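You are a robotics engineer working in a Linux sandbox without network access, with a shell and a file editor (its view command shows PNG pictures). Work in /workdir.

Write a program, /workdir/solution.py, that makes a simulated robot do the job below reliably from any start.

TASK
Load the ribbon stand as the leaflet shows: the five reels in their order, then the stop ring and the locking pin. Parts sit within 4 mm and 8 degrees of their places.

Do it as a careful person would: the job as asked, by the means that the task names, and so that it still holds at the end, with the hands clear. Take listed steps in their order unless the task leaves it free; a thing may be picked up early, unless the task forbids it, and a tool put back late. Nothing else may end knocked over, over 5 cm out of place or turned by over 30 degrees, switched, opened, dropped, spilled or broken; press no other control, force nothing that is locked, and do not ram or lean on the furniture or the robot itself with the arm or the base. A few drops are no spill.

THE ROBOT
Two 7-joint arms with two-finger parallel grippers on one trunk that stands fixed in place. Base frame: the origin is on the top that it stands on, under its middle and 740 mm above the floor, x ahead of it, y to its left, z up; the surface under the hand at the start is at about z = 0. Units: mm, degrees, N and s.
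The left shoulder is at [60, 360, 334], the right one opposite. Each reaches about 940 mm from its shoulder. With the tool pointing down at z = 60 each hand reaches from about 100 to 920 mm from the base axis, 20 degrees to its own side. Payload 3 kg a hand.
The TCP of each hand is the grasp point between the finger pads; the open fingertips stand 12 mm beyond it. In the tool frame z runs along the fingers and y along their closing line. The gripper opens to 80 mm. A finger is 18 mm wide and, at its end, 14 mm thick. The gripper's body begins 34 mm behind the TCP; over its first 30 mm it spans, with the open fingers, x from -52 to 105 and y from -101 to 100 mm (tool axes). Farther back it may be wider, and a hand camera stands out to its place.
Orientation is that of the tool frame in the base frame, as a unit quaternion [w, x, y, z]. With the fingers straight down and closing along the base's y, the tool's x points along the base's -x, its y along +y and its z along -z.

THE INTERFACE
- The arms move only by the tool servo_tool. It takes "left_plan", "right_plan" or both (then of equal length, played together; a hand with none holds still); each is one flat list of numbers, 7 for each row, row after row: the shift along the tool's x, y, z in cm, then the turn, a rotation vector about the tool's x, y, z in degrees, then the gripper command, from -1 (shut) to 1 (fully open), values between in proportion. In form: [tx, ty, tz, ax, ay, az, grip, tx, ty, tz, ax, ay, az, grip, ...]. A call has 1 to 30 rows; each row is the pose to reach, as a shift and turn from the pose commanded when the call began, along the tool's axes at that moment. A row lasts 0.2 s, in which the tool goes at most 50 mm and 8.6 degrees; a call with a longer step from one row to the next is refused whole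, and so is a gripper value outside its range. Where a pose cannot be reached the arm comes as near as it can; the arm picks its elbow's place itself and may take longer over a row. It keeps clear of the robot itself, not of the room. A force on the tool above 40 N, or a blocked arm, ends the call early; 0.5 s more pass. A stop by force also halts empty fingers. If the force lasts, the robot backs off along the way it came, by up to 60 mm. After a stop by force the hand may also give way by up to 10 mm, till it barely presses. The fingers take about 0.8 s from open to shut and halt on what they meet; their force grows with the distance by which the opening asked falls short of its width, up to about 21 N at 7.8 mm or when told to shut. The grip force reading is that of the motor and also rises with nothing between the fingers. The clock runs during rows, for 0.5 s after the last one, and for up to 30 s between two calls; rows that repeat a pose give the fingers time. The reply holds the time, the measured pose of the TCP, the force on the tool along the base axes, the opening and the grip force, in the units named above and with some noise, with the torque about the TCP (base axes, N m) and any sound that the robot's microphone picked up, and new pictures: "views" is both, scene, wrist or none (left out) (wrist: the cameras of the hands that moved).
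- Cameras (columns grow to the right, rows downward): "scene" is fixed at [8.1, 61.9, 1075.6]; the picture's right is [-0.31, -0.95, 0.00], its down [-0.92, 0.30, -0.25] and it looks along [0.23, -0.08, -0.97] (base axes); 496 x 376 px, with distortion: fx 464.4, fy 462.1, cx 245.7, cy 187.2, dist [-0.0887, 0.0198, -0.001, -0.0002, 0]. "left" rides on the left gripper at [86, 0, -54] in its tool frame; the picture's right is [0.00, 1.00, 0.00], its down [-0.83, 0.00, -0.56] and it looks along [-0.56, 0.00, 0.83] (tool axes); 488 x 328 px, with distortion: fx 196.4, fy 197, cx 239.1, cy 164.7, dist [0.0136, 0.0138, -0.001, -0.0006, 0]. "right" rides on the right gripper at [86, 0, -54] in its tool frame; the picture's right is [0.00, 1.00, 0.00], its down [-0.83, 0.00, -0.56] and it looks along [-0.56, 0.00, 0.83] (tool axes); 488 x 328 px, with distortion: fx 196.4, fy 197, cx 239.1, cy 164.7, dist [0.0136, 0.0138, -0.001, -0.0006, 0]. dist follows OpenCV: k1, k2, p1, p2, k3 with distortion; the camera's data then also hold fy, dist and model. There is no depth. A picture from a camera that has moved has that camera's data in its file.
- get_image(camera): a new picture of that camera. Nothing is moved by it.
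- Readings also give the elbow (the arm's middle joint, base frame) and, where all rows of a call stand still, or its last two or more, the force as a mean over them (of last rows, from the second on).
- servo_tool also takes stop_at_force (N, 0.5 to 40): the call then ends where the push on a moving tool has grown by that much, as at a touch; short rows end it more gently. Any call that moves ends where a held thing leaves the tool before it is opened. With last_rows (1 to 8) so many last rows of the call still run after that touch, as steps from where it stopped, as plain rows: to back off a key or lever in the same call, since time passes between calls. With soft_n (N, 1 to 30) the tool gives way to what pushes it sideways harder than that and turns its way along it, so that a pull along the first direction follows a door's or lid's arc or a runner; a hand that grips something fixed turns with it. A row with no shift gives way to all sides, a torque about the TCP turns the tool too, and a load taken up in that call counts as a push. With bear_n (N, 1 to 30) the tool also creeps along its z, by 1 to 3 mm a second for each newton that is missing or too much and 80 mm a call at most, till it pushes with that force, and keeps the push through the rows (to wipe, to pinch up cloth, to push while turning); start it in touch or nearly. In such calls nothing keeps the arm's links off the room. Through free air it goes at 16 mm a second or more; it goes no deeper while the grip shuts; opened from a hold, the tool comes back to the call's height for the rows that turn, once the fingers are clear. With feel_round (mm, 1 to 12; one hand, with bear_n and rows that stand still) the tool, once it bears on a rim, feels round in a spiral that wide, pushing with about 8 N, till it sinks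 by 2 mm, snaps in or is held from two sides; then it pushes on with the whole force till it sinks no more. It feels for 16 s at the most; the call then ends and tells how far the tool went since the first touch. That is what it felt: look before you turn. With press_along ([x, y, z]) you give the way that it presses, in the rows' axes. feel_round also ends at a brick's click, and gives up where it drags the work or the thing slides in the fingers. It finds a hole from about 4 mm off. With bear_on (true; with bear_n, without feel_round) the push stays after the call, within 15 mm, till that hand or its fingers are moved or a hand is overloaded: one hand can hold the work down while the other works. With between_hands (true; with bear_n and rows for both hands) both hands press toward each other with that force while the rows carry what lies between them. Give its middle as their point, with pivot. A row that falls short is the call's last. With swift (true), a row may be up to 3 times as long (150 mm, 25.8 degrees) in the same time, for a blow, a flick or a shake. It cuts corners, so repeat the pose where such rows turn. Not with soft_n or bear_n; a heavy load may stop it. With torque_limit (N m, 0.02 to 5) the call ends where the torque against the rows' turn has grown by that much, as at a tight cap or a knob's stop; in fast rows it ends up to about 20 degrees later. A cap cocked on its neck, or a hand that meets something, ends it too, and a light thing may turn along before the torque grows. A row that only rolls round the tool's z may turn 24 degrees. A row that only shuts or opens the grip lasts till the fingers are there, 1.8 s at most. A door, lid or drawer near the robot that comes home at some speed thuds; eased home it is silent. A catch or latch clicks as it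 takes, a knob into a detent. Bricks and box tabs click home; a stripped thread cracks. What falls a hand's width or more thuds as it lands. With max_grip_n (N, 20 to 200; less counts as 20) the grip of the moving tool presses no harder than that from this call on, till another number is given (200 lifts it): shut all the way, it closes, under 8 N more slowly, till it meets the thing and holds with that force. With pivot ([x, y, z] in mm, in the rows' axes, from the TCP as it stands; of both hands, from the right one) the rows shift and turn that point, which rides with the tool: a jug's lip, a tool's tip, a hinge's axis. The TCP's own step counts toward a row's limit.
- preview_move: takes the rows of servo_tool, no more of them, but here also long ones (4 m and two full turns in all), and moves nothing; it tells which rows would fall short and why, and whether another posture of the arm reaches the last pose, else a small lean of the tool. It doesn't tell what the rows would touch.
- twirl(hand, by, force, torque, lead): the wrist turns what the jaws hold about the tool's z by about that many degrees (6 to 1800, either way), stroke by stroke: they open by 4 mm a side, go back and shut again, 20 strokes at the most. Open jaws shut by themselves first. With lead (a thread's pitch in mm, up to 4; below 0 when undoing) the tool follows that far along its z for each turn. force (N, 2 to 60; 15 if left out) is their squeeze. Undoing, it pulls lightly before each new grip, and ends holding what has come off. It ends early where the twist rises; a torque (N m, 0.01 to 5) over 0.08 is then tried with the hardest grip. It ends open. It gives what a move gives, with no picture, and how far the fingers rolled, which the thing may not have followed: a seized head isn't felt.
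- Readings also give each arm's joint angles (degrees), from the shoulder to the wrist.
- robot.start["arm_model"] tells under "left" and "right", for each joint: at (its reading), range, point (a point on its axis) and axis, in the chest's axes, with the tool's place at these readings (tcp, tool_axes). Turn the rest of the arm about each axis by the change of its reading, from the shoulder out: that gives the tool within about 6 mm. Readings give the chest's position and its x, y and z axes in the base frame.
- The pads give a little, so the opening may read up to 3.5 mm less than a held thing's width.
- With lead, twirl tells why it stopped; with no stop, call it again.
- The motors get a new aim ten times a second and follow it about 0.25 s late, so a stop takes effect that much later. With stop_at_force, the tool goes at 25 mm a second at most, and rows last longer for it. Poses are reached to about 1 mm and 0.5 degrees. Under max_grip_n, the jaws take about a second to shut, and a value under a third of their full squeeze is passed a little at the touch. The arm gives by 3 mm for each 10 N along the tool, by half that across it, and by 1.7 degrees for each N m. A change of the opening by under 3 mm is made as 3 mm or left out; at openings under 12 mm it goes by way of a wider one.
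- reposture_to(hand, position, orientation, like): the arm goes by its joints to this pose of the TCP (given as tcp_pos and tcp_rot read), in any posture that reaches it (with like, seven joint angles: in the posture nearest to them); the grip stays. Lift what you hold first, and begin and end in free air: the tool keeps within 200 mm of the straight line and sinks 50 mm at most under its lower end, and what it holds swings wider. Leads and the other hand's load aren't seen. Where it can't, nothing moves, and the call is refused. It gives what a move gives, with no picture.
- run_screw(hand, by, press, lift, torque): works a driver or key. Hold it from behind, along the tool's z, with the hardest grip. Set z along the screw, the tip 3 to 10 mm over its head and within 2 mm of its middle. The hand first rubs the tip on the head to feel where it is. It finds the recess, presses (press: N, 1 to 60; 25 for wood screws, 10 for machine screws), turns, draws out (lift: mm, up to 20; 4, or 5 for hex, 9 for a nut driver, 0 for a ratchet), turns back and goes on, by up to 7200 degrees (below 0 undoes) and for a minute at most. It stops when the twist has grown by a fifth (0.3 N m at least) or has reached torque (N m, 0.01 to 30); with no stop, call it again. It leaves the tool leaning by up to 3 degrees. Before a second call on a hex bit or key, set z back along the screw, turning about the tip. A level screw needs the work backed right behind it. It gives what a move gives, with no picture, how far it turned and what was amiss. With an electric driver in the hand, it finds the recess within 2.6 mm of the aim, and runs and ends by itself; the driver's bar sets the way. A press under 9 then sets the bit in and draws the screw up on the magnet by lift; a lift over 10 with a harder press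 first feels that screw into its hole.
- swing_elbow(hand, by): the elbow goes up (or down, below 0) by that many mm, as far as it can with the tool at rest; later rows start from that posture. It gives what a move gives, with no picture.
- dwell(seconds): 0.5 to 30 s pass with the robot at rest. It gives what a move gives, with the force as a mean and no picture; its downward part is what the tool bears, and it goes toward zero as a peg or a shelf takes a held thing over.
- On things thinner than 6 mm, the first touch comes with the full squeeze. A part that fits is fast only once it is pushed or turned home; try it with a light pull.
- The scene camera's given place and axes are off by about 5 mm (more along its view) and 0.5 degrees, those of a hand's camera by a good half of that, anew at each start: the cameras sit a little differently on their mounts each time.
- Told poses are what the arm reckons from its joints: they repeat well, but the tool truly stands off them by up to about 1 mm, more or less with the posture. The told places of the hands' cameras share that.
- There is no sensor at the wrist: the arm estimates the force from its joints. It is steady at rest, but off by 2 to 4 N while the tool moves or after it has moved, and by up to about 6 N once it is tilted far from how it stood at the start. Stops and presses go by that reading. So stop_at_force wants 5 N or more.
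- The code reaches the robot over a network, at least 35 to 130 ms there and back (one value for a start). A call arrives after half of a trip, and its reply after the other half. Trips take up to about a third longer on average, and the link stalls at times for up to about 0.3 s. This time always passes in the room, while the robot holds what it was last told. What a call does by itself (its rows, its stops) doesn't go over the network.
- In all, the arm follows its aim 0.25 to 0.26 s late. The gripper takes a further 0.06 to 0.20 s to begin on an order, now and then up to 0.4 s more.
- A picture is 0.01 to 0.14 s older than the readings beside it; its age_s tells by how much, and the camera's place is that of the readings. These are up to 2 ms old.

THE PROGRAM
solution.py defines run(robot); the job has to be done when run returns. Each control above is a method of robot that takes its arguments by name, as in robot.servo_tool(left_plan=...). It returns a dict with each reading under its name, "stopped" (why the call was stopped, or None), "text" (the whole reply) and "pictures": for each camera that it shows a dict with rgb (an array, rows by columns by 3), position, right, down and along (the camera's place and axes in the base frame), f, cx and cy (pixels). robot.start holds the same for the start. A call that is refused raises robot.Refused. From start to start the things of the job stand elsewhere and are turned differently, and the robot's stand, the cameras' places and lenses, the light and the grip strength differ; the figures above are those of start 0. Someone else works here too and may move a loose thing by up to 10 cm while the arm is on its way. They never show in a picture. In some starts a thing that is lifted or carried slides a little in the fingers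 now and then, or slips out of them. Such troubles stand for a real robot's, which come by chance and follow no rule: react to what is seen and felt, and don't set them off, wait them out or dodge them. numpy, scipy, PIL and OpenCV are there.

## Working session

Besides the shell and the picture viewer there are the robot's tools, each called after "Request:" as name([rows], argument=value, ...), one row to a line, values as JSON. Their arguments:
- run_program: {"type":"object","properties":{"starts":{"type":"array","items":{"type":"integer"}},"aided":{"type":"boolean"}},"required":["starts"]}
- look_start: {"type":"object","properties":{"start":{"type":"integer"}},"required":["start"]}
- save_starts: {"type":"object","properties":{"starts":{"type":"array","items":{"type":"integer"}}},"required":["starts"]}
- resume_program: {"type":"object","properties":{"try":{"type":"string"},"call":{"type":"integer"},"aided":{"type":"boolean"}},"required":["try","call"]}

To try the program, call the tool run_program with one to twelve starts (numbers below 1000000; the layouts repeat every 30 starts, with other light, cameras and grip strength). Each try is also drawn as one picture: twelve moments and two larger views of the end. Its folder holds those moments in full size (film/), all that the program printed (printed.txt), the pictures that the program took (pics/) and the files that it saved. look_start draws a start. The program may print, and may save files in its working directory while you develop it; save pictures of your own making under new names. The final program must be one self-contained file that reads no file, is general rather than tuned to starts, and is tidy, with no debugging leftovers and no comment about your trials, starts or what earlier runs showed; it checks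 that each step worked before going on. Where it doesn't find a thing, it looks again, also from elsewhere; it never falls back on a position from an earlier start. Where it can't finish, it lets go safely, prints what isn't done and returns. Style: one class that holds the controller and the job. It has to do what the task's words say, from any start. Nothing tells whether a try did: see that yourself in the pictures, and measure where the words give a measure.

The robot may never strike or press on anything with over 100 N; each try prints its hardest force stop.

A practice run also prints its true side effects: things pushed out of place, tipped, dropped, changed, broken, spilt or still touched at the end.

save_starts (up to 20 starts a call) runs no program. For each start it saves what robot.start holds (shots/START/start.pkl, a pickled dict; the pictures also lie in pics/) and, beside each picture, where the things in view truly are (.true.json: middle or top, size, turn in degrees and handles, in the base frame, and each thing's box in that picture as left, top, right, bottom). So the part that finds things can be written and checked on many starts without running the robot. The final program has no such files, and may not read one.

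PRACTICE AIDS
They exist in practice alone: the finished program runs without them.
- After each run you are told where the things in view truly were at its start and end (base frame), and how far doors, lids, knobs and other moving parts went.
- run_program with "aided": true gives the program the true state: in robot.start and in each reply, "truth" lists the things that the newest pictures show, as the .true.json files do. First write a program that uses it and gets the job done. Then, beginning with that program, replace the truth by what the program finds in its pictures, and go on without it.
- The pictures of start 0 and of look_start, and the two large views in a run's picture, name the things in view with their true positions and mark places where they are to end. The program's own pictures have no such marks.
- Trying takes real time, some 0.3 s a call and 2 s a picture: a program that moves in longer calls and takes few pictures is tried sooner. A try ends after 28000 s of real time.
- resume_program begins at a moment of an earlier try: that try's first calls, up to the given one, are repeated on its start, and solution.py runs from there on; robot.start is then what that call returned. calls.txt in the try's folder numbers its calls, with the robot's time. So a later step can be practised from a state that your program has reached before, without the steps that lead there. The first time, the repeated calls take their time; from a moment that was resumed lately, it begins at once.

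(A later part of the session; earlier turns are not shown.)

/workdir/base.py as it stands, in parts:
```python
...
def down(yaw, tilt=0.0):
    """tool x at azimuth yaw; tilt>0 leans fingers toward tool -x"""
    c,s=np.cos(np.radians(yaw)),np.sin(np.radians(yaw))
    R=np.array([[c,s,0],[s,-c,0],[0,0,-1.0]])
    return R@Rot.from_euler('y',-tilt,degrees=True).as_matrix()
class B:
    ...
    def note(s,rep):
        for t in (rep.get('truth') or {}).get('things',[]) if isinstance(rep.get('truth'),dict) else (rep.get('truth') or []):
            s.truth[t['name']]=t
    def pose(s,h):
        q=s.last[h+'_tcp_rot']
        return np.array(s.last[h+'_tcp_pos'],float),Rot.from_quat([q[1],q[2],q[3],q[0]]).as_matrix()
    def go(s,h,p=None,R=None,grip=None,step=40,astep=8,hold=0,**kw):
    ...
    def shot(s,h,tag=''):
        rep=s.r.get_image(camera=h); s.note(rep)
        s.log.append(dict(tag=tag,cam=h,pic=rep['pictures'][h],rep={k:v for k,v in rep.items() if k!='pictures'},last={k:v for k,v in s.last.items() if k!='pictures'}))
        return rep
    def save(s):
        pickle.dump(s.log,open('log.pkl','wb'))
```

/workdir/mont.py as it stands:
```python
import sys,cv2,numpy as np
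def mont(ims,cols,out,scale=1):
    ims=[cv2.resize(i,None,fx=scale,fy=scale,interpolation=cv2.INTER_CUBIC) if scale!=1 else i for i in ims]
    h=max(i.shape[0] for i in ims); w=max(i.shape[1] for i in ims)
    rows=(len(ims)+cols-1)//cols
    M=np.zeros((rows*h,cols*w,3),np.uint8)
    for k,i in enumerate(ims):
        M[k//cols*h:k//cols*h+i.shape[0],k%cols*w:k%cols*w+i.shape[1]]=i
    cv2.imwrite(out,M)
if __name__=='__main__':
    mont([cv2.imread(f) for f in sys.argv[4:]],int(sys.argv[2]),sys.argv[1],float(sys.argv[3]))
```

View /workdir/v/a.png

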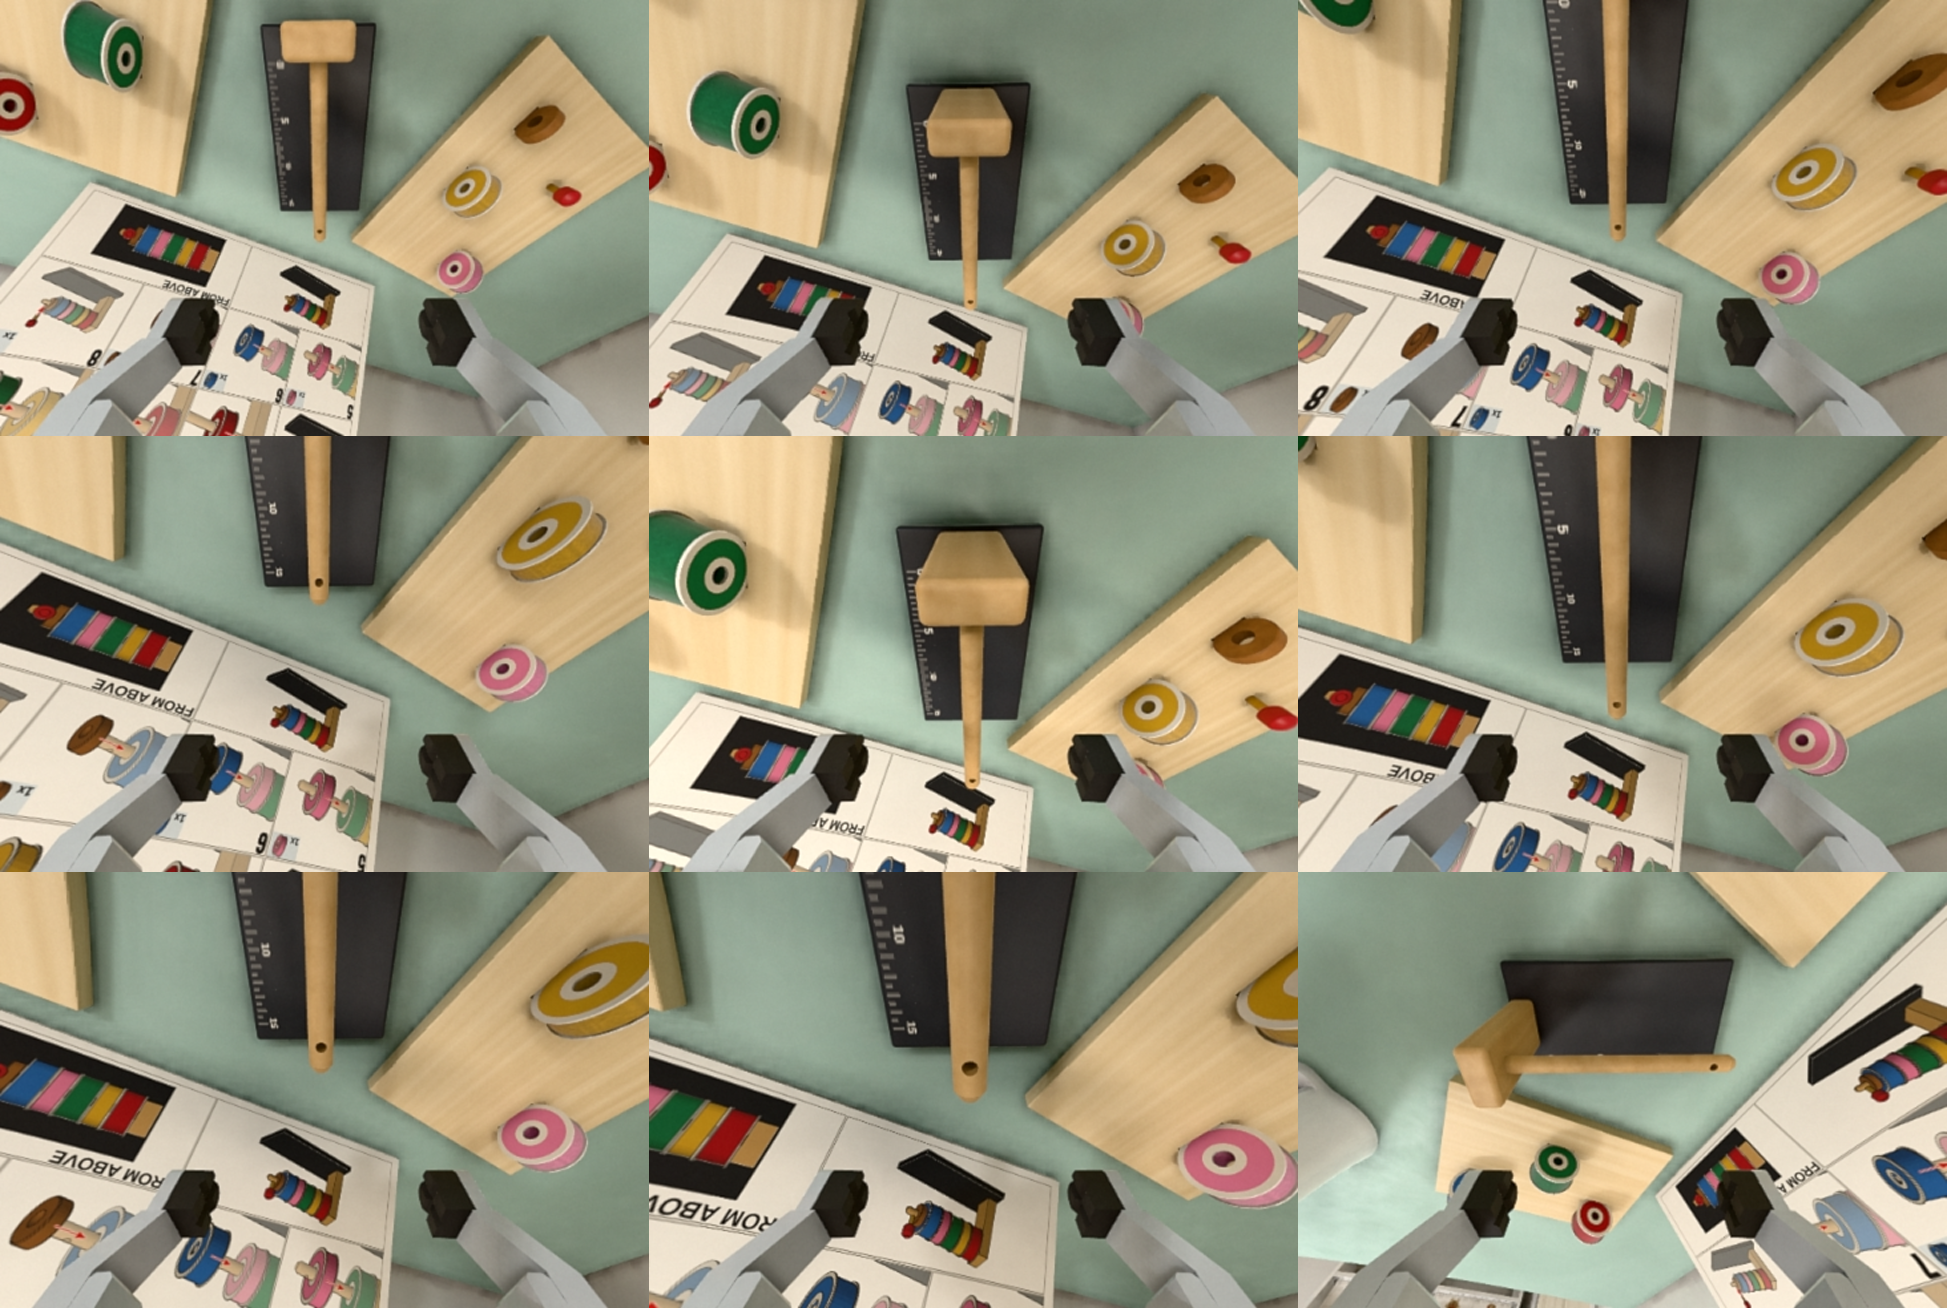

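View /workdir/v/b.png

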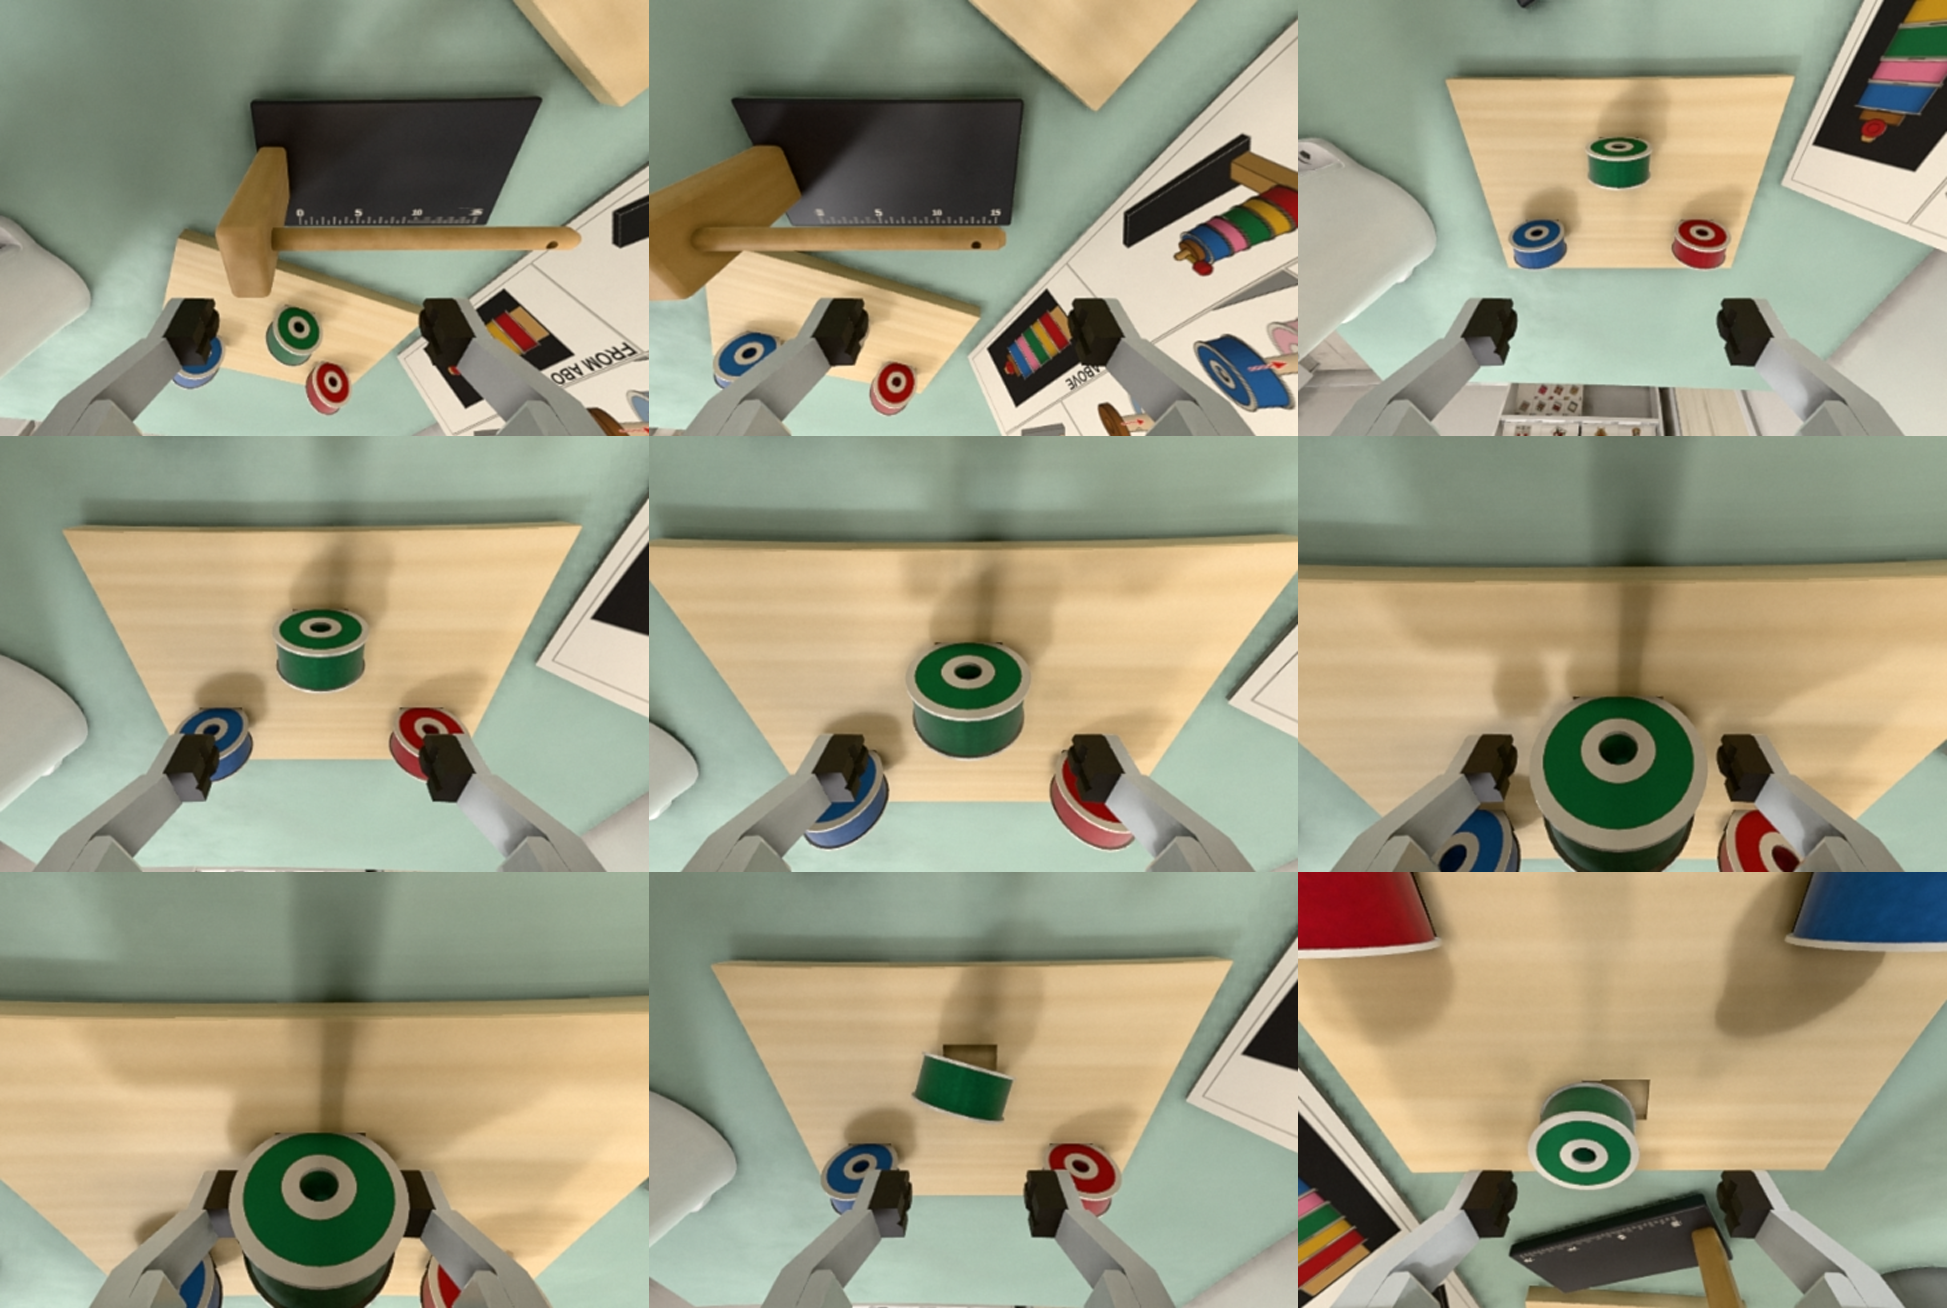

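```bash
cd /workdir; cat > ex2.py <<'E'
def run(robot):
    b=B(robot)
    h='left'
    pin=b.truth['locking pin']; p=np.array(pin['centre']); yaw=pin['yaw']
    p0,R0=b.pose(h)
    d=R0.T@(np.array([258,207,40])-p0)
    r=robot.preview_move(left_plan=[*(d/10),0,0,0,1]); print(r)
    d2=R0.T@(np.array([218,-410,40])-p0)
    r=robot.preview_move(left_plan=[*(d2/10+[0,0,-15]),0,0,0,1,*(d2/10),0,0,0,1]); print(r)
    r=robot.preview_move(left_plan=[0,0,0,0,0,90,1]); print(r)
    b.go(h,[p[0]-50,p[1]+30,200]); b.shot(h,'pin')
    for yw in (180,225,270,315):
        b.go(h,[p[0],p[1]+0,50],down(yw)); b.shot(h,'pin')
        e=down(yw)[:,0]
        b.go(h,np.array([p[0],p[1],30])-e*50); b.shot(h,'pin')
    b.go(h,[400,250,250],down(180))
    # hands look at each other
    b.go('right',[400,-100,350])
    b.go(h,[400,150,200],down(180))
    b.go('right',[400,-120,200],down(270,-40)); b.shot('right','hand')
    b.go('right',[400,-120,120],down(270,-40)); b.shot('right','hand')
    b.go(h,R=down(270)); b.shot('right','hand')
    b.go(h,[450,350,300],down(180))
    h='right'
    b.go(h,[400,-200,250],down(180))
    for n in ('red','green'):
        re=b.truth[n+' ribbon reel']; p=np.array(re['centre'])
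        b.go(h,[p[0],p[1],150],down(re['yaw']+90))
        for k in range(2):
            b.go(h,[p[0],p[1],39]); b.go(h,grip=-1)
            b.go(h,[p[0],p[1],120]); b.shot(h,'held')
            b.go(h,[p[0],p[1],150],hold=5);b.shot(h,'held')
            b.go(h,[p[0],p[1],40]);b.go(h,grip=1);b.go(h,[p[0],p[1],150])
    st=b.truth['ribbon stand']; c=np.array(st['centre']); yaw=st['yaw']
    u=np.array([np.cos(np.radians(yaw)),np.sin(np.radians(yaw)),0])
    v=np.array([-u[1],u[0],0])
    q=c+u*60+v*30
    b.go(h,[q[0],q[1],160],down(yaw),grip=-1); b.shot(h,'st')
    b.go(h,[q[0],q[1],100])
    for k in range(14):
        q=q-v*1.5
        b.go(h,[q[0],q[1],100],hold=3); b.note(robot.get_image(camera='scene')); print(b.last['right_mean force'],b.truth['ribbon stand'])
    b.go(h,[q[0],q[1],200])
    b.save()
E
cat base.py ex2.py > solution.py
```

```text
(no output)
```

Request:
run_program(starts=[25], aided=true)

```text
start 25: the program ran to its end; ended at 107 s after 102 calls; force stops 0; side effects: none; picture: runs/005_start25/film.png
truly, at the start (base frame, mm): ribbon stand middle [298.0, -79.0, 59.0], turned -110.0 degrees; red ribbon reel middle [442.0, -363.0, 39.0], turned -180.0 degrees; gold ribbon reel middle [329.0, 126.0, 39.0], turned 171.0 degrees; green ribbon reel middle [356.0, -273.0, 39.0], turned -180.0 degrees; pink ribbon reel middle [432.0, 202.0, 39.0], turned 171.0 degrees; blue ribbon reel middle [272.0, -364.0, 39.0], turned -180.0 degrees; stop ring middle [245.0, 139.0, 30.0], turned 171.0 degrees; locking pin middle [567.0, 309.0, 10.0], turned 133.0 degrees; stand leaflet middle [615.0, -80.0, 133.0], turned -90.0 degrees; parts board middle [342.0, 175.0, 8.0], turned -99.0 degrees
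truly, at the end (base frame, mm): ribbon stand middle [290.0, -79.0, 59.0], turned -116.0 degrees; red ribbon reel middle [440.0, -363.0, 39.0], turned -180.0 degrees; gold ribbon reel middle [329.0, 126.0, 39.0], turned 171.0 degrees; green ribbon reel middle [356.0, -273.0, 39.0], turned -180.0 degrees; pink ribbon reel middle [432.0, 202.0, 39.0], turned 171.0 degrees; blue ribbon reel middle [272.0, -364.0, 39.0], turned -180.0 degrees; stop ring middle [245.0, 139.0, 30.0], turned 171.0 degrees; locking pin middle [615.0, 370.0, 10.0], turned -27.0 degrees; parts board middle [356.0, -318.0, 8.0], turned -90.0 degrees; stand leaflet middle [615.0, -80.0, 133.0], turned -90.0 degrees; parts board middle [342.0, 175.0, 8.0], turned -99.0 degrees
-0.8, -1.2, -1.1] w 0.0 None
[-0.89, -1.24, -1.03] {'name': 'ribbon stand', 'centre': [298.0, -79.0, 59.0], 'size': [196.0, 104.0, 118.0], 'yaw': -110.0, 'tilt': 0, 'foot_top_z': [0.0, 118.0]}
right t 94.2 err [-0.21 -0.14  0.3 ] [ 0.   -0.   -0.07] F [-0.7, -1.2, -0.9] w 0.0 None
[-0.74, -1.18, -0.91] {'name': 'ribbon stand', 'centre': [298.0, -79.0, 59.0], 'size': [196.0, 104.0, 118.0], 'yaw': -110.0, 'tilt': 0, 'foot_top_z': [0.0, 118.0]}
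right t 95.7 err [-0.    0.45 -1.  ] [0. 0. 0.] F [-0.4, -1.1, -1.1] w 0.0 None
[-0.38, -1.18, -1.02] {'name': 'ribbon stand', 'centre': [298.0, -79.0, 59.0], 'size': [196.0, 104.0, 118.0], 'yaw': -110.0, 'tilt': 0, 'foot_top_z': [0.0, 118.0]}
right t 97.1 err [ 1.41 -0.16  0.1 ] [ 0.07 -0.09 -0.09] F [3.0, -1.5, -1.1] w 0.0 None
[3.12, -1.54, -1.13] {'name': 'ribbon stand', 'centre': [298.0, -79.0, 59.0], 'size': [196.0, 104.0, 118.0], 'yaw': -110.0, 'tilt': 0, 'foot_top_z': [0.0, 118.0]}
right t 98.5 err [ 0.32 -0.48  1.3 ] [ 0.07 -0.09  0.  ] F [7.0, -4.6, 2.2] w 0.0 None
[6.88, -4.58, 2.12] {'name': 'ribbon stand', 'centre': [297.0, -79.0, 59.0], 'size': [196.0, 104.0, 118.0], 'yaw': -111.0, 'tilt': 0, 'foot_top_z': [0.0, 118.0]}
right t 100.0 err [ 0.53 -0.19  1.  ] [ 0.03  0.16 -0.  ] F [7.2, -7.6, 5.1] w 0.0 None
[7.3, -7.85, 5.13] {'name': 'ribbon stand', 'centre': [296.0, -79.0, 59.0], 'size': [196.0, 104.0, 118.0], 'yaw': -112.0, 'tilt': 0, 'foot_top_z': [0.0, 118.0]}
right t 101.4 err [-0.06 -0.1   0.1 ] [ 0.   -0.   -0.16] F [7.9, -7.6, 6.1] w 0.0 None
[7.74, -7.61, 6.17] {'name': 'ribbon stand', 'centre': [295.0, -79.0, 59.0], 'size': [196.0, 104.0, 118.0], 'yaw': -113.0, 'tilt': 0, 'foot_top_z': [0.0, 118.0]}
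right t 102.9 err [0.04 0.09 0.4 ] [0. 0. 0.] F [7.0, -6.9, 5.9] w 0.0 None
[6.6, -7.21, 6.16] {'name': 'ribbon stand', 'centre': [294.0, -79.0, 59.0], 'size': [196.0, 104.0, 118.0], 'yaw': -113.0, 'tilt': 0, 'foot_top_z': [0.0, 118.0]}
right t 104.3 err [ 0.45 -0.43  0.3 ] [ 0.07 -0.09  0.  ] F [8.2, -7.5, 8.1] w 0.0 None
[8.32, -7.47, 8.25] {'name': 'ribbon stand', 'centre': [293.0, -79.0, 59.0], 'size': [196.0, 104.0, 118.0], 'yaw': -114.0, 'tilt': 0, 'foot_top_z': [0.0, 118.0]}
right t 105.7 err [-0.04 -0.24  0.3 ] [0. 0. 0.] F [7.6, -8.2, 8.0] w 0.0 None
[7.68, -8.2, 8.1] {'name': 'ribbon stand', 'centre': [291.0, -79.0, 59.0], 'size': [196.0, 104.0, 118.0], 'yaw': -115.0, 'tilt': 0, 'foot_top_z': [0.0, 118.0]}
right t 107.0 err [-2.74  1.26 -3.3 ] [0.06 0.32 0.41] F [0.0, -1.9, 0.3] w 0.0 None
```

```bash
cd /workdir; head -c 9000 runs/005_start25/printed.txt | cut -c1-900 | head -60; P=runs/005_start25/pics; ls $P | grep png | tr '\n' ' '; python3 - <<'E'
import pickle
from mont import mont
L=pickle.load(open('runs/005_start25/log.pkl','rb'))
print([l['tag'] for l in L])
mont([l['pic']['rgb'][:,:,::-1] for l in L[:12]],4,'v/a.png',1)
E
```

```text
{'stopped': None, 'text': 'every row is in reach', 'every row is in reach': '', 'truth': [{'name': 'ribbon stand', 'centre': [298.0, -79.0, 59.0], 'size': [196.0, 104.0, 118.0], 'yaw': -110.0, 'tilt': 0, 'foot_top_z': [0.0, 118.0]}, {'name': 'red ribbon reel', 'centre': [442.0, -363.0, 39.0], 'size': [56.0, 56.0, 26.0], 'yaw': -180.0, 'tilt': 90, 'foot_top_z': [11.0, 67.0]}, {'name': 'gold ribbon reel', 'centre': [329.0, 126.0, 39.0], 'size': [56.0, 56.0, 20.0], 'yaw': 171.0, 'tilt': 90, 'foot_top_z': [11.0, 67.0]}, {'name': 'green ribbon reel', 'centre': [356.0, -273.0, 39.0], 'size': [56.0, 56.0, 26.0], 'yaw': -180.0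, 'tilt': 90, 'foot_top_z': [11.0, 67.0]}, {'name': 'pink ribbon reel', 'centre': [432.0, 202.0, 39.0], 'size': [56.0, 56.0, 20.0], 'yaw': 171.0, 'tilt': 90, 'foot_top_z': [11.0, 67.0]}, {'name': 'blue ribbon reel', 'centre': [272.0, -364.0, 39.0], 'size': [56.0, 56.0, 26.0
{'stopped': None, 'text': 'left hand would fall short: row 1, 2 (row 1: the arm would meet the other arm; short by 53.0 mm and 0.0 degrees; no clear posture reaches the last pose from here)', 'left hand would fall short': 'row 1, 2 (row 1: the arm would meet the other arm; short by 53.0 mm and 0.0 degrees; no clear posture reaches the last pose from here)', 'truth': [{'name': 'ribbon stand', 'centre': [298.0, -79.0, 59.0], 'size': [196.0, 104.0, 118.0], 'yaw': -110.0, 'tilt': 0, 'foot_top_z': [0.0, 118.0]}, {'name': 'red ribbon reel', 'centre': [442.0, -363.0, 39.0], 'size': [56.0, 56.0, 26.0], 'yaw': -180.0, 'tilt': 90, 'foot_top_z': [11.0, 67.0]}, {'name': 'gold ribbon reel', 'centre': [329.0, 126.0, 39.0], 'size': [56.0, 56.0, 20.0], 'yaw': 171.0, 'tilt': 90, 'foot_top_z': [11.0, 67.0]}, {'name': 'green ribbon reel', 'centre': [356.0, -273.0, 39.0], 'size': [56.0, 56.0, 26.0], 'yaw': 
{'stopped': None, 'text': 'every row is in reach', 'every row is in reach': '', 'truth': [{'name': 'ribbon stand', 'centre': [298.0, -79.0, 59.0], 'size': [196.0, 104.0, 118.0], 'yaw': -110.0, 'tilt': 0, 'foot_top_z': [0.0, 118.0]}, {'name': 'red ribbon reel', 'centre': [442.0, -363.0, 39.0], 'size': [56.0, 56.0, 26.0], 'yaw': -180.0, 'tilt': 90, 'foot_top_z': [11.0, 67.0]}, {'name': 'gold ribbon reel', 'centre': [329.0, 126.0, 39.0], 'size': [56.0, 56.0, 20.0], 'yaw': 171.0, 'tilt': 90, 'foot_top_z': [11.0, 67.0]}, {'name': 'green ribbon reel', 'centre': [356.0, -273.0, 39.0], 'size': [56.0, 56.0, 26.0], 'yaw': -180.0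, 'tilt': 90, 'foot_top_z': [11.0, 67.0]}, {'name': 'pink ribbon reel', 'centre': [432.0, 202.0, 39.0], 'size': [56.0, 56.0, 20.0], 'yaw': 171.0, 'tilt': 90, 'foot_top_z': [11.0, 67.0]}, {'name': 'blue ribbon reel', 'centre': [272.0, -364.0, 39.0], 'size': [56.0, 56.0, 26.0
left t 1.6 err [-0.3  0.4  0.1] [0.11 0.   0.  ] F [-0.4, -0.8, -0.1] w 80.0 None
left t 3.2 err [ 0.7 -0.8 -0.4] [0.   0.11 0.  ] F [-0.5, -0.3, -0.4] w 80.0 None
left t 4.2 err [ 0.2 -0.1  2. ] [ 0.34  0.11 -0.  ] F [-2.4, -2.3, 5.3] w 79.8 None
left t 6.0 err [-0.7  0.8 -1.6] [-0.44 -0.43  0.28] F [1.0, -0.3, 0.4] w 80.0 None
left t 7.1 err [ 0.74  0.14 -0.5 ] [-0.03  0.36 -0.26] F [-0.1, -1.2, 0.3] w 80.0 None
left t 9.0 err [-0.6 -0.8  0. ] [0.24 0.08 0.16] F [0.7, -1.1, -1.1] w 80.0 None
left t 10.2 err [0.7 0.3 1.5] [-0.08 -0.57 -0.33] F [-0.4, -2.0, 4.0] w 80.0 None
left t 12.0 err [-0.1 -0.4 -1.5] [0.03 0.36 0.33] F [-0.5, 0.4, -0.7] w 80.0 None
left t 13.0 err [-0.44  0.54 -0.1 ] [ 0.02 -0.26 -0.36] F [0.1, -2.0, 0.4] w 80.0 None
left t 17.1 err [ 1.6 -0.5  1.3] [-0.11 -0.11 -0.11] F [-0.2, 0.4, -1.4] w 80.0 None
right t 18.6 err [-0.2 -0.1 -0.5] [-0.   -0.23 -0.11] F [-0.2, -2.3, -0.1] w 80.0 None
left t 19.8 err [-1.4  0.1 -0.7] [ 0.34  0.23 -0.23] F [0.3, -0.5, -1.2] w 80.0 None
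right t 22.9 err [-0.7  0.5  0.2] [0.23 0.34 0.22] F [0.2, 1.9, 1.1] w 80.0 None
right t 23.8 err [-0.3  0.4 65.7] [ 0.05 -0.1  -0.05] F [-1.3, 1.3, 1.3] w 80.0 None
left t 26.9 err [1.  0.3 0.2] [-0.08 -0.08  0.4 ] F [-0.5, -1.5, -0.4] w 80.0 None
left t 29.9 err [ 0.3 -0.3 -0.6] [ 0.23  0.11 -0.34] F [1.0, -1.1, 0.0] w 80.0 None
right t 33.1 err [ 0.6 -0.3 -0.6] [ 0.    0.11 -0.11] F [-1.9, -1.3, -0.3] w 80.0 None
right t 36.1 err [ 0.7 -0.4  0.6] [-0.16  0.16  0.32] F [-1.2, -2.6, -0.4] w 80.0 None
right t 37.2 err [-0.4  0.2 -0.1] [ 0.16 -0.32 -0.16] F [-0.1, -1.5, 0.3] w 80.0 None
right t 38.9 err [ 0.  -0.1 -0.1] [-0.08  0.08 -0.  ] F [-0.4, -1.8, 0.1] w 55.1 None
right t 40.8 err [1.1 0.9 0.3] [0. 0. 0.] F [0.7, -2.0, -1.3] w 54.8 None
right t 43.4 err [-0.8 -0.3  0.1] [ 0.08 -0.08  0.  ] F [1.2, -2.7, -1.1] w 54.8 None
right t 44.8 err [-0.7 -0.5  3.1] [-0.32 -0.   -0.16] F [-3.8, -1.2, 12.0] w 55.1 None
right t 46.2 err [ 0.  -0.5  0. ] [-0.08  0.08 -0.08] F [-0.5, -1.8, -1.2] w 80.0 None
right t 47.3 err [ 0.   0.1 -3. ] [ 0.4  -0.08  0.  ] F [-0.8, -1.9, 0.7] w 80.0 None
right t 48.5 err [ 0.2 -0.5 -0.1] [0.08 0.08 0.  ] F [0.2, -2.4, -1.4] w 80.0 None
right t 50.2 err [-0.5  0.3  0.1] [0.08 0.08 0.  ] F [0.2, -2.1, -1.5] w 55.1 None
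right t 51.4 err [0.  0.5 0. ] [0. 0. 0.] F [-2.1, -0.4, -0.4] w 55.1 None
right t 53.2 err [ 0.4 -0.5 -0.1] [0. 0. 0.] F [-0.5, -1.8, -1.3] w 55.1 None
right t 54.5 err [ 0.8  0.  -0.2] [-0.08 -0.08 -0.  ] F [-0.9, -1.8, -0.9] w 55.1 None
right t 55.5 err [-0.8  0.   0. ] [0. 0. 0.] F [-0.9, -1.3, -0.7] w 80.0 None
right t 57.4 err [ 0.8  0.6 -0.4] [0. 0. 0.] F [-0.5, -2.0, 0.0] w 80.0 None
right t 58.7 err [-0.4  0.3  0.3] [-0.24  0.08  0.16] F [-1.2, -1.4, -0.3] w 80.0 None
right t 61.1 err [ 0.  -0.8 -0.4] [ 0.08 -0.08  0.  ] F [-0.9, -1.8, 0.3] w 80.0 None
right t 62.7 err [0.  0.1 0. ] [0.   0.   0.16] F [-0.9, -1.7, 0.4] w 54.8 None
right t 64.4 err [-0.6 -0.2  0.7] [ 0.16  0.   -0.16] F [-0.8, -2.5, -1.2] w 54.8 None
right t 66.2 err [0.3 0.2 0.2] [0.   0.   0.16] F [-1.0, -2.1, -0.8] w 54.8 None
right t 68.1 err [ 0.1  0.1 -0.1] [-0.16 -0.   -0.16] F [-0.9, -1.5, -0.8] w 54.8 None
right t 69.3 err [-0.1 -0.1 -0.1] [0. 0. 0.] F [-0.8, -1.5, -0.7] w 79.8 None
right t 71.4 err [-0.1 -0.3 -0.2] [0. 0. 0.] F [-1.0, -2.7, -0.7] w 79.8 None
right t 73.4 err [-0.3 -0.2 -0.4] [ 0.16  0.16 -0.  ] F [-1.2, -1.4, 0.0] w 79.8 None
right t 75.1 err [ 0.1  0.  -0.1] [-0.08 -0.08  0.  ] F [-1.2, -1.4, 0.2] w 55.1 None
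right t 77.0 err [1.  1.3 1. ] [0. 0. 0.] F [-2.1, -0.2, -0.4] w 55.1 None
right t 78.8 err [-0.1 -0.2 -1. ] [ 0.08  0.08 -0.  ] F [-1.3, -1.1, -0.4] w 55.1 None
right t 80.2 err [-0.4 -0.5  0.7] [-0.24 -0.08  0.  ] F [-1.3, -2.5, 0.4] w 55.1 None
right t 81.2 err [0.2 0.1 0.1] [ 0.08 -0.08  0.  ] F [-1.5, -1.8, 0.9] w 80.0 None
right t 82.5 err [ 0.3 -0.6  0. ] [ 0.16  0.   -0.  ] F [0.2, -1.3, -0.6] w 80.0 None
right t 84.6 err [-0.27 -0.26  0.  ] [-0.35 -0.1  -0.04] F [-0.1, -1.8, 0.1] w 0.0 None
right t 85.7 err [0.13 0.04 0.  ] [ 0.   -0.   -0.07] F [-0.5, -0.7, 0.1] w 0.0 None
right t 87.0 err [ 0.04 -
000_left.png 000_right.png 000_scene.png 005_left.png 007_left.png 009_left.png 012_left.png 014_left.png 016_left.png 018_left.png 021_left.png 023_left.png 030_right.png 032_right.png 034_right.png 043_right.png 046_right.png 054_right.png 056_right.png 066_right.png 069_right.png 078_right.png 080_right.png 086_right.png 089_scene.png 091_scene.png 093_scene.png 095_scene.png 097_scene.png 099_scene.png 101_scene.png 103_scene.png 105_scene.png 107_scene.png 109_scene.png 111_scene.png 113_scene.png 115_scene.png ['pin', 'pin', 'pin', 'pin', 'pin', 'pin', 'pin', 'pin', 'pin', 'hand', 'hand', 'hand', 'held', 'held', 'held', 'held', 'held', 'held', 'held', 'held', 'st']
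```

View /workdir/v/a.png

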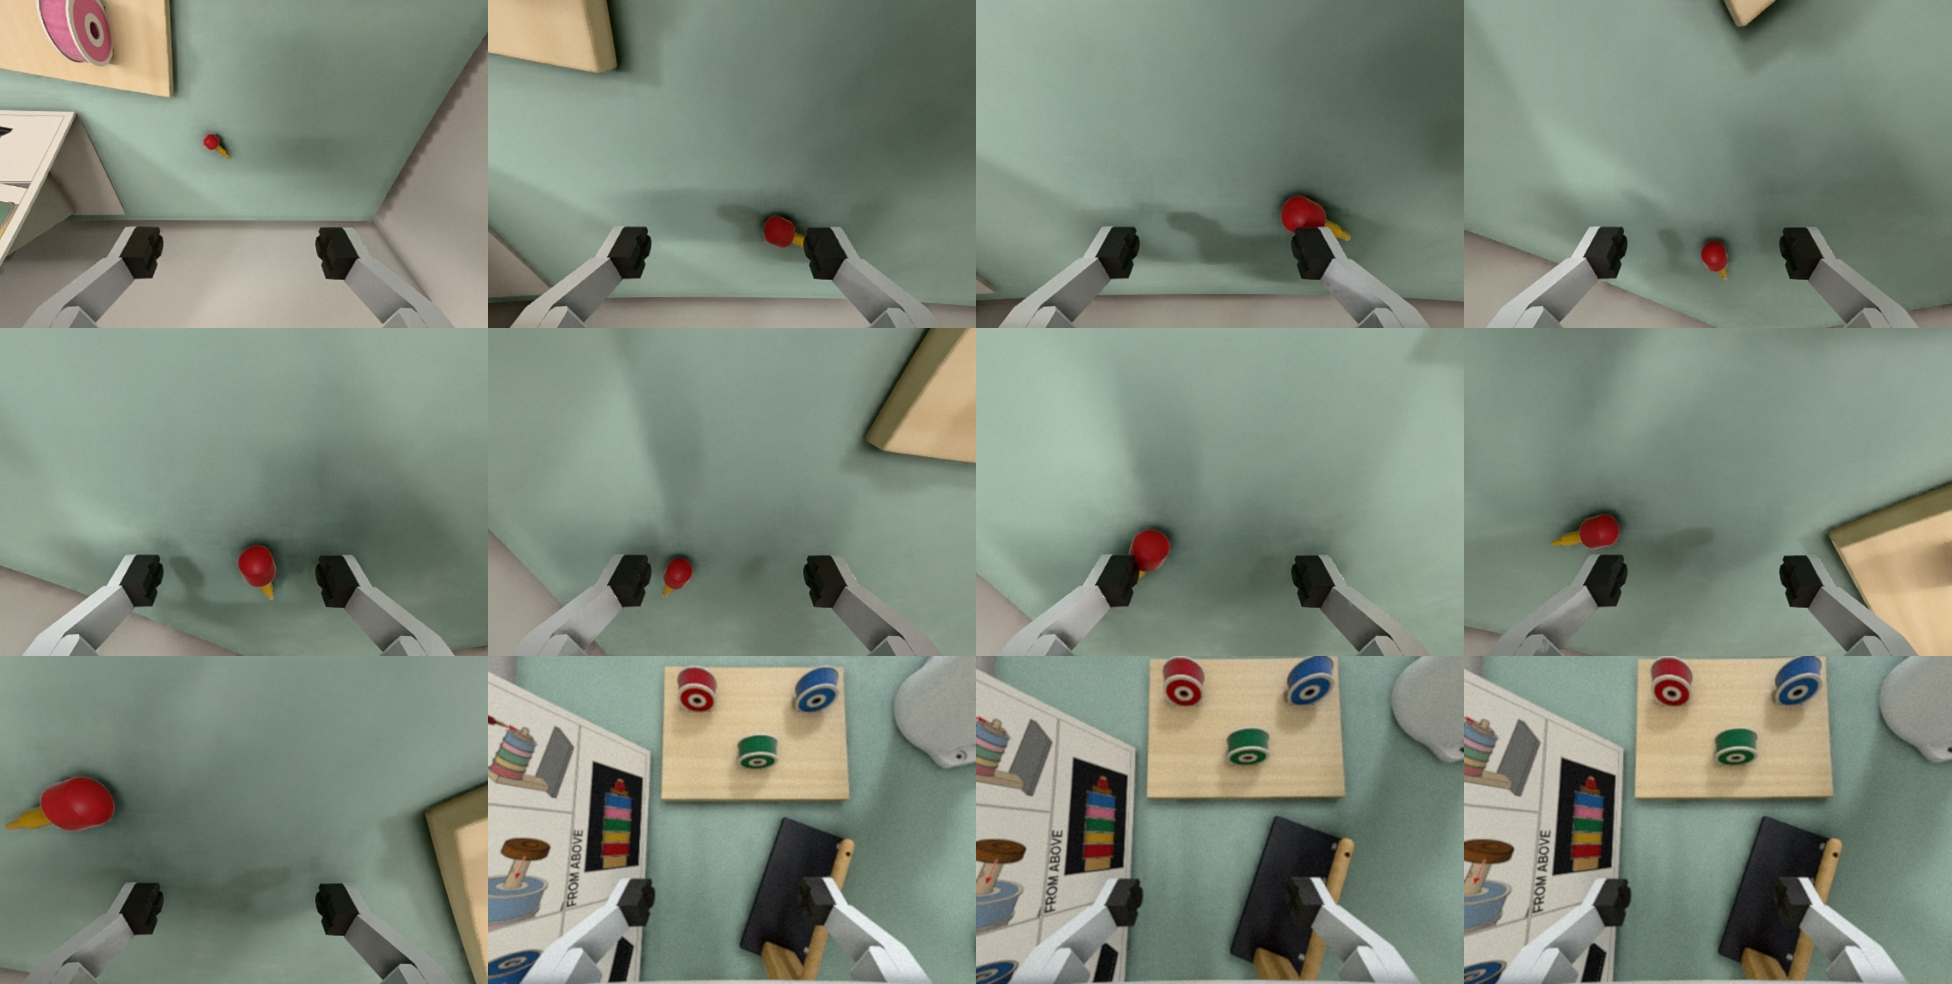

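```bash
cd /workdir; python3 - <<'E'
import pickle,cv2
from mont import mont
L=pickle.load(open('runs/005_start25/log.pkl','rb'))
for l in L[:9]:
    print(l['last']['time'],l['last']['left_tcp_pos'],[ (t['centre'],t['yaw'],t['tilt']) for t in l['rep']['truth'] if 'pin' in t['name']])
g=lambda i,x,y:L[i]['pic']['rgb'][y-40:y+40,max(0,x-60):max(0,x-60)+120,::-1]
L2=pickle.load(open('runs/004_start2/log.pkl','rb'))
g2=lambda i,x,y:L2[i]['pic']['rgb'][y-40:y+40,max(0,x-60):max(0,x-60)+120,::-1]
print([l['tag'] for l in L2])
mont([g(8,60,150),g(7,125,205),g(2,335,220),g(4,258,240),g2(7,240,140),g2(10,240,180),g2(9,390,180),g2(14,240,240),g2(20,240,200)],3,'v/a.png',5.4)
mont([l['pic']['rgb'][:,:,::-1] for l in L[12:20]],4,'v/b.png',1)
E
```

```text
1.6 [516.7, 339.4, 200.1] [([432.0, 202.0, 39.0], 171.0, 90), ([567.0, 309.0, 10.0], 133.0, 90)]
3.2 [567.7, 308.2, 49.6] [([432.0, 202.0, 39.0], 171.0, 90), ([612.0, 360.0, 10.0], -30.0, 90)]
4.2 [617.2, 308.9, 32.0] [([432.0, 202.0, 39.0], 171.0, 90), ([622.0, 368.0, 10.0], -29.0, 90)]
6.0 [566.3, 309.8, 48.4] [([432.0, 202.0, 39.0], 171.0, 90), ([611.0, 372.0, 10.0], -27.0, 90)]
7.1 [603.1, 344.5, 29.5] [([432.0, 202.0, 39.0], 171.0, 90), ([611.0, 372.0, 10.0], -27.0, 90)]
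9.0 [566.4, 308.2, 50.0] [([432.0, 202.0, 39.0], 171.0, 90), ([611.0, 372.0, 10.0], -27.0, 90)]
10.2 [567.7, 359.3, 31.5] [([432.0, 202.0, 39.0], 171.0, 90), ([611.0, 373.0, 9.0], -20.0, 86)]
12.0 [566.9, 308.6, 48.5] [([432.0, 202.0, 39.0], 171.0, 90), ([615.0, 370.0, 10.0], -27.0, 90)]
13.0 [531.2, 344.9, 29.9] [([432.0, 202.0, 39.0], 171.0, 90), ([615.0, 370.0, 10.0], -27.0, 90)]
['st', 'st', 'st', 'st', 'st', 'st', 'st', 'st', 'st', 'st', 'st', 'reel', 'reel', 'reel', 'reel', 'held', 'held', 'reel', 'stop ring', 'stop ring', 'stop ring', 'locking pin', 'locking pin', 'locking pin', 'locking pin']
```

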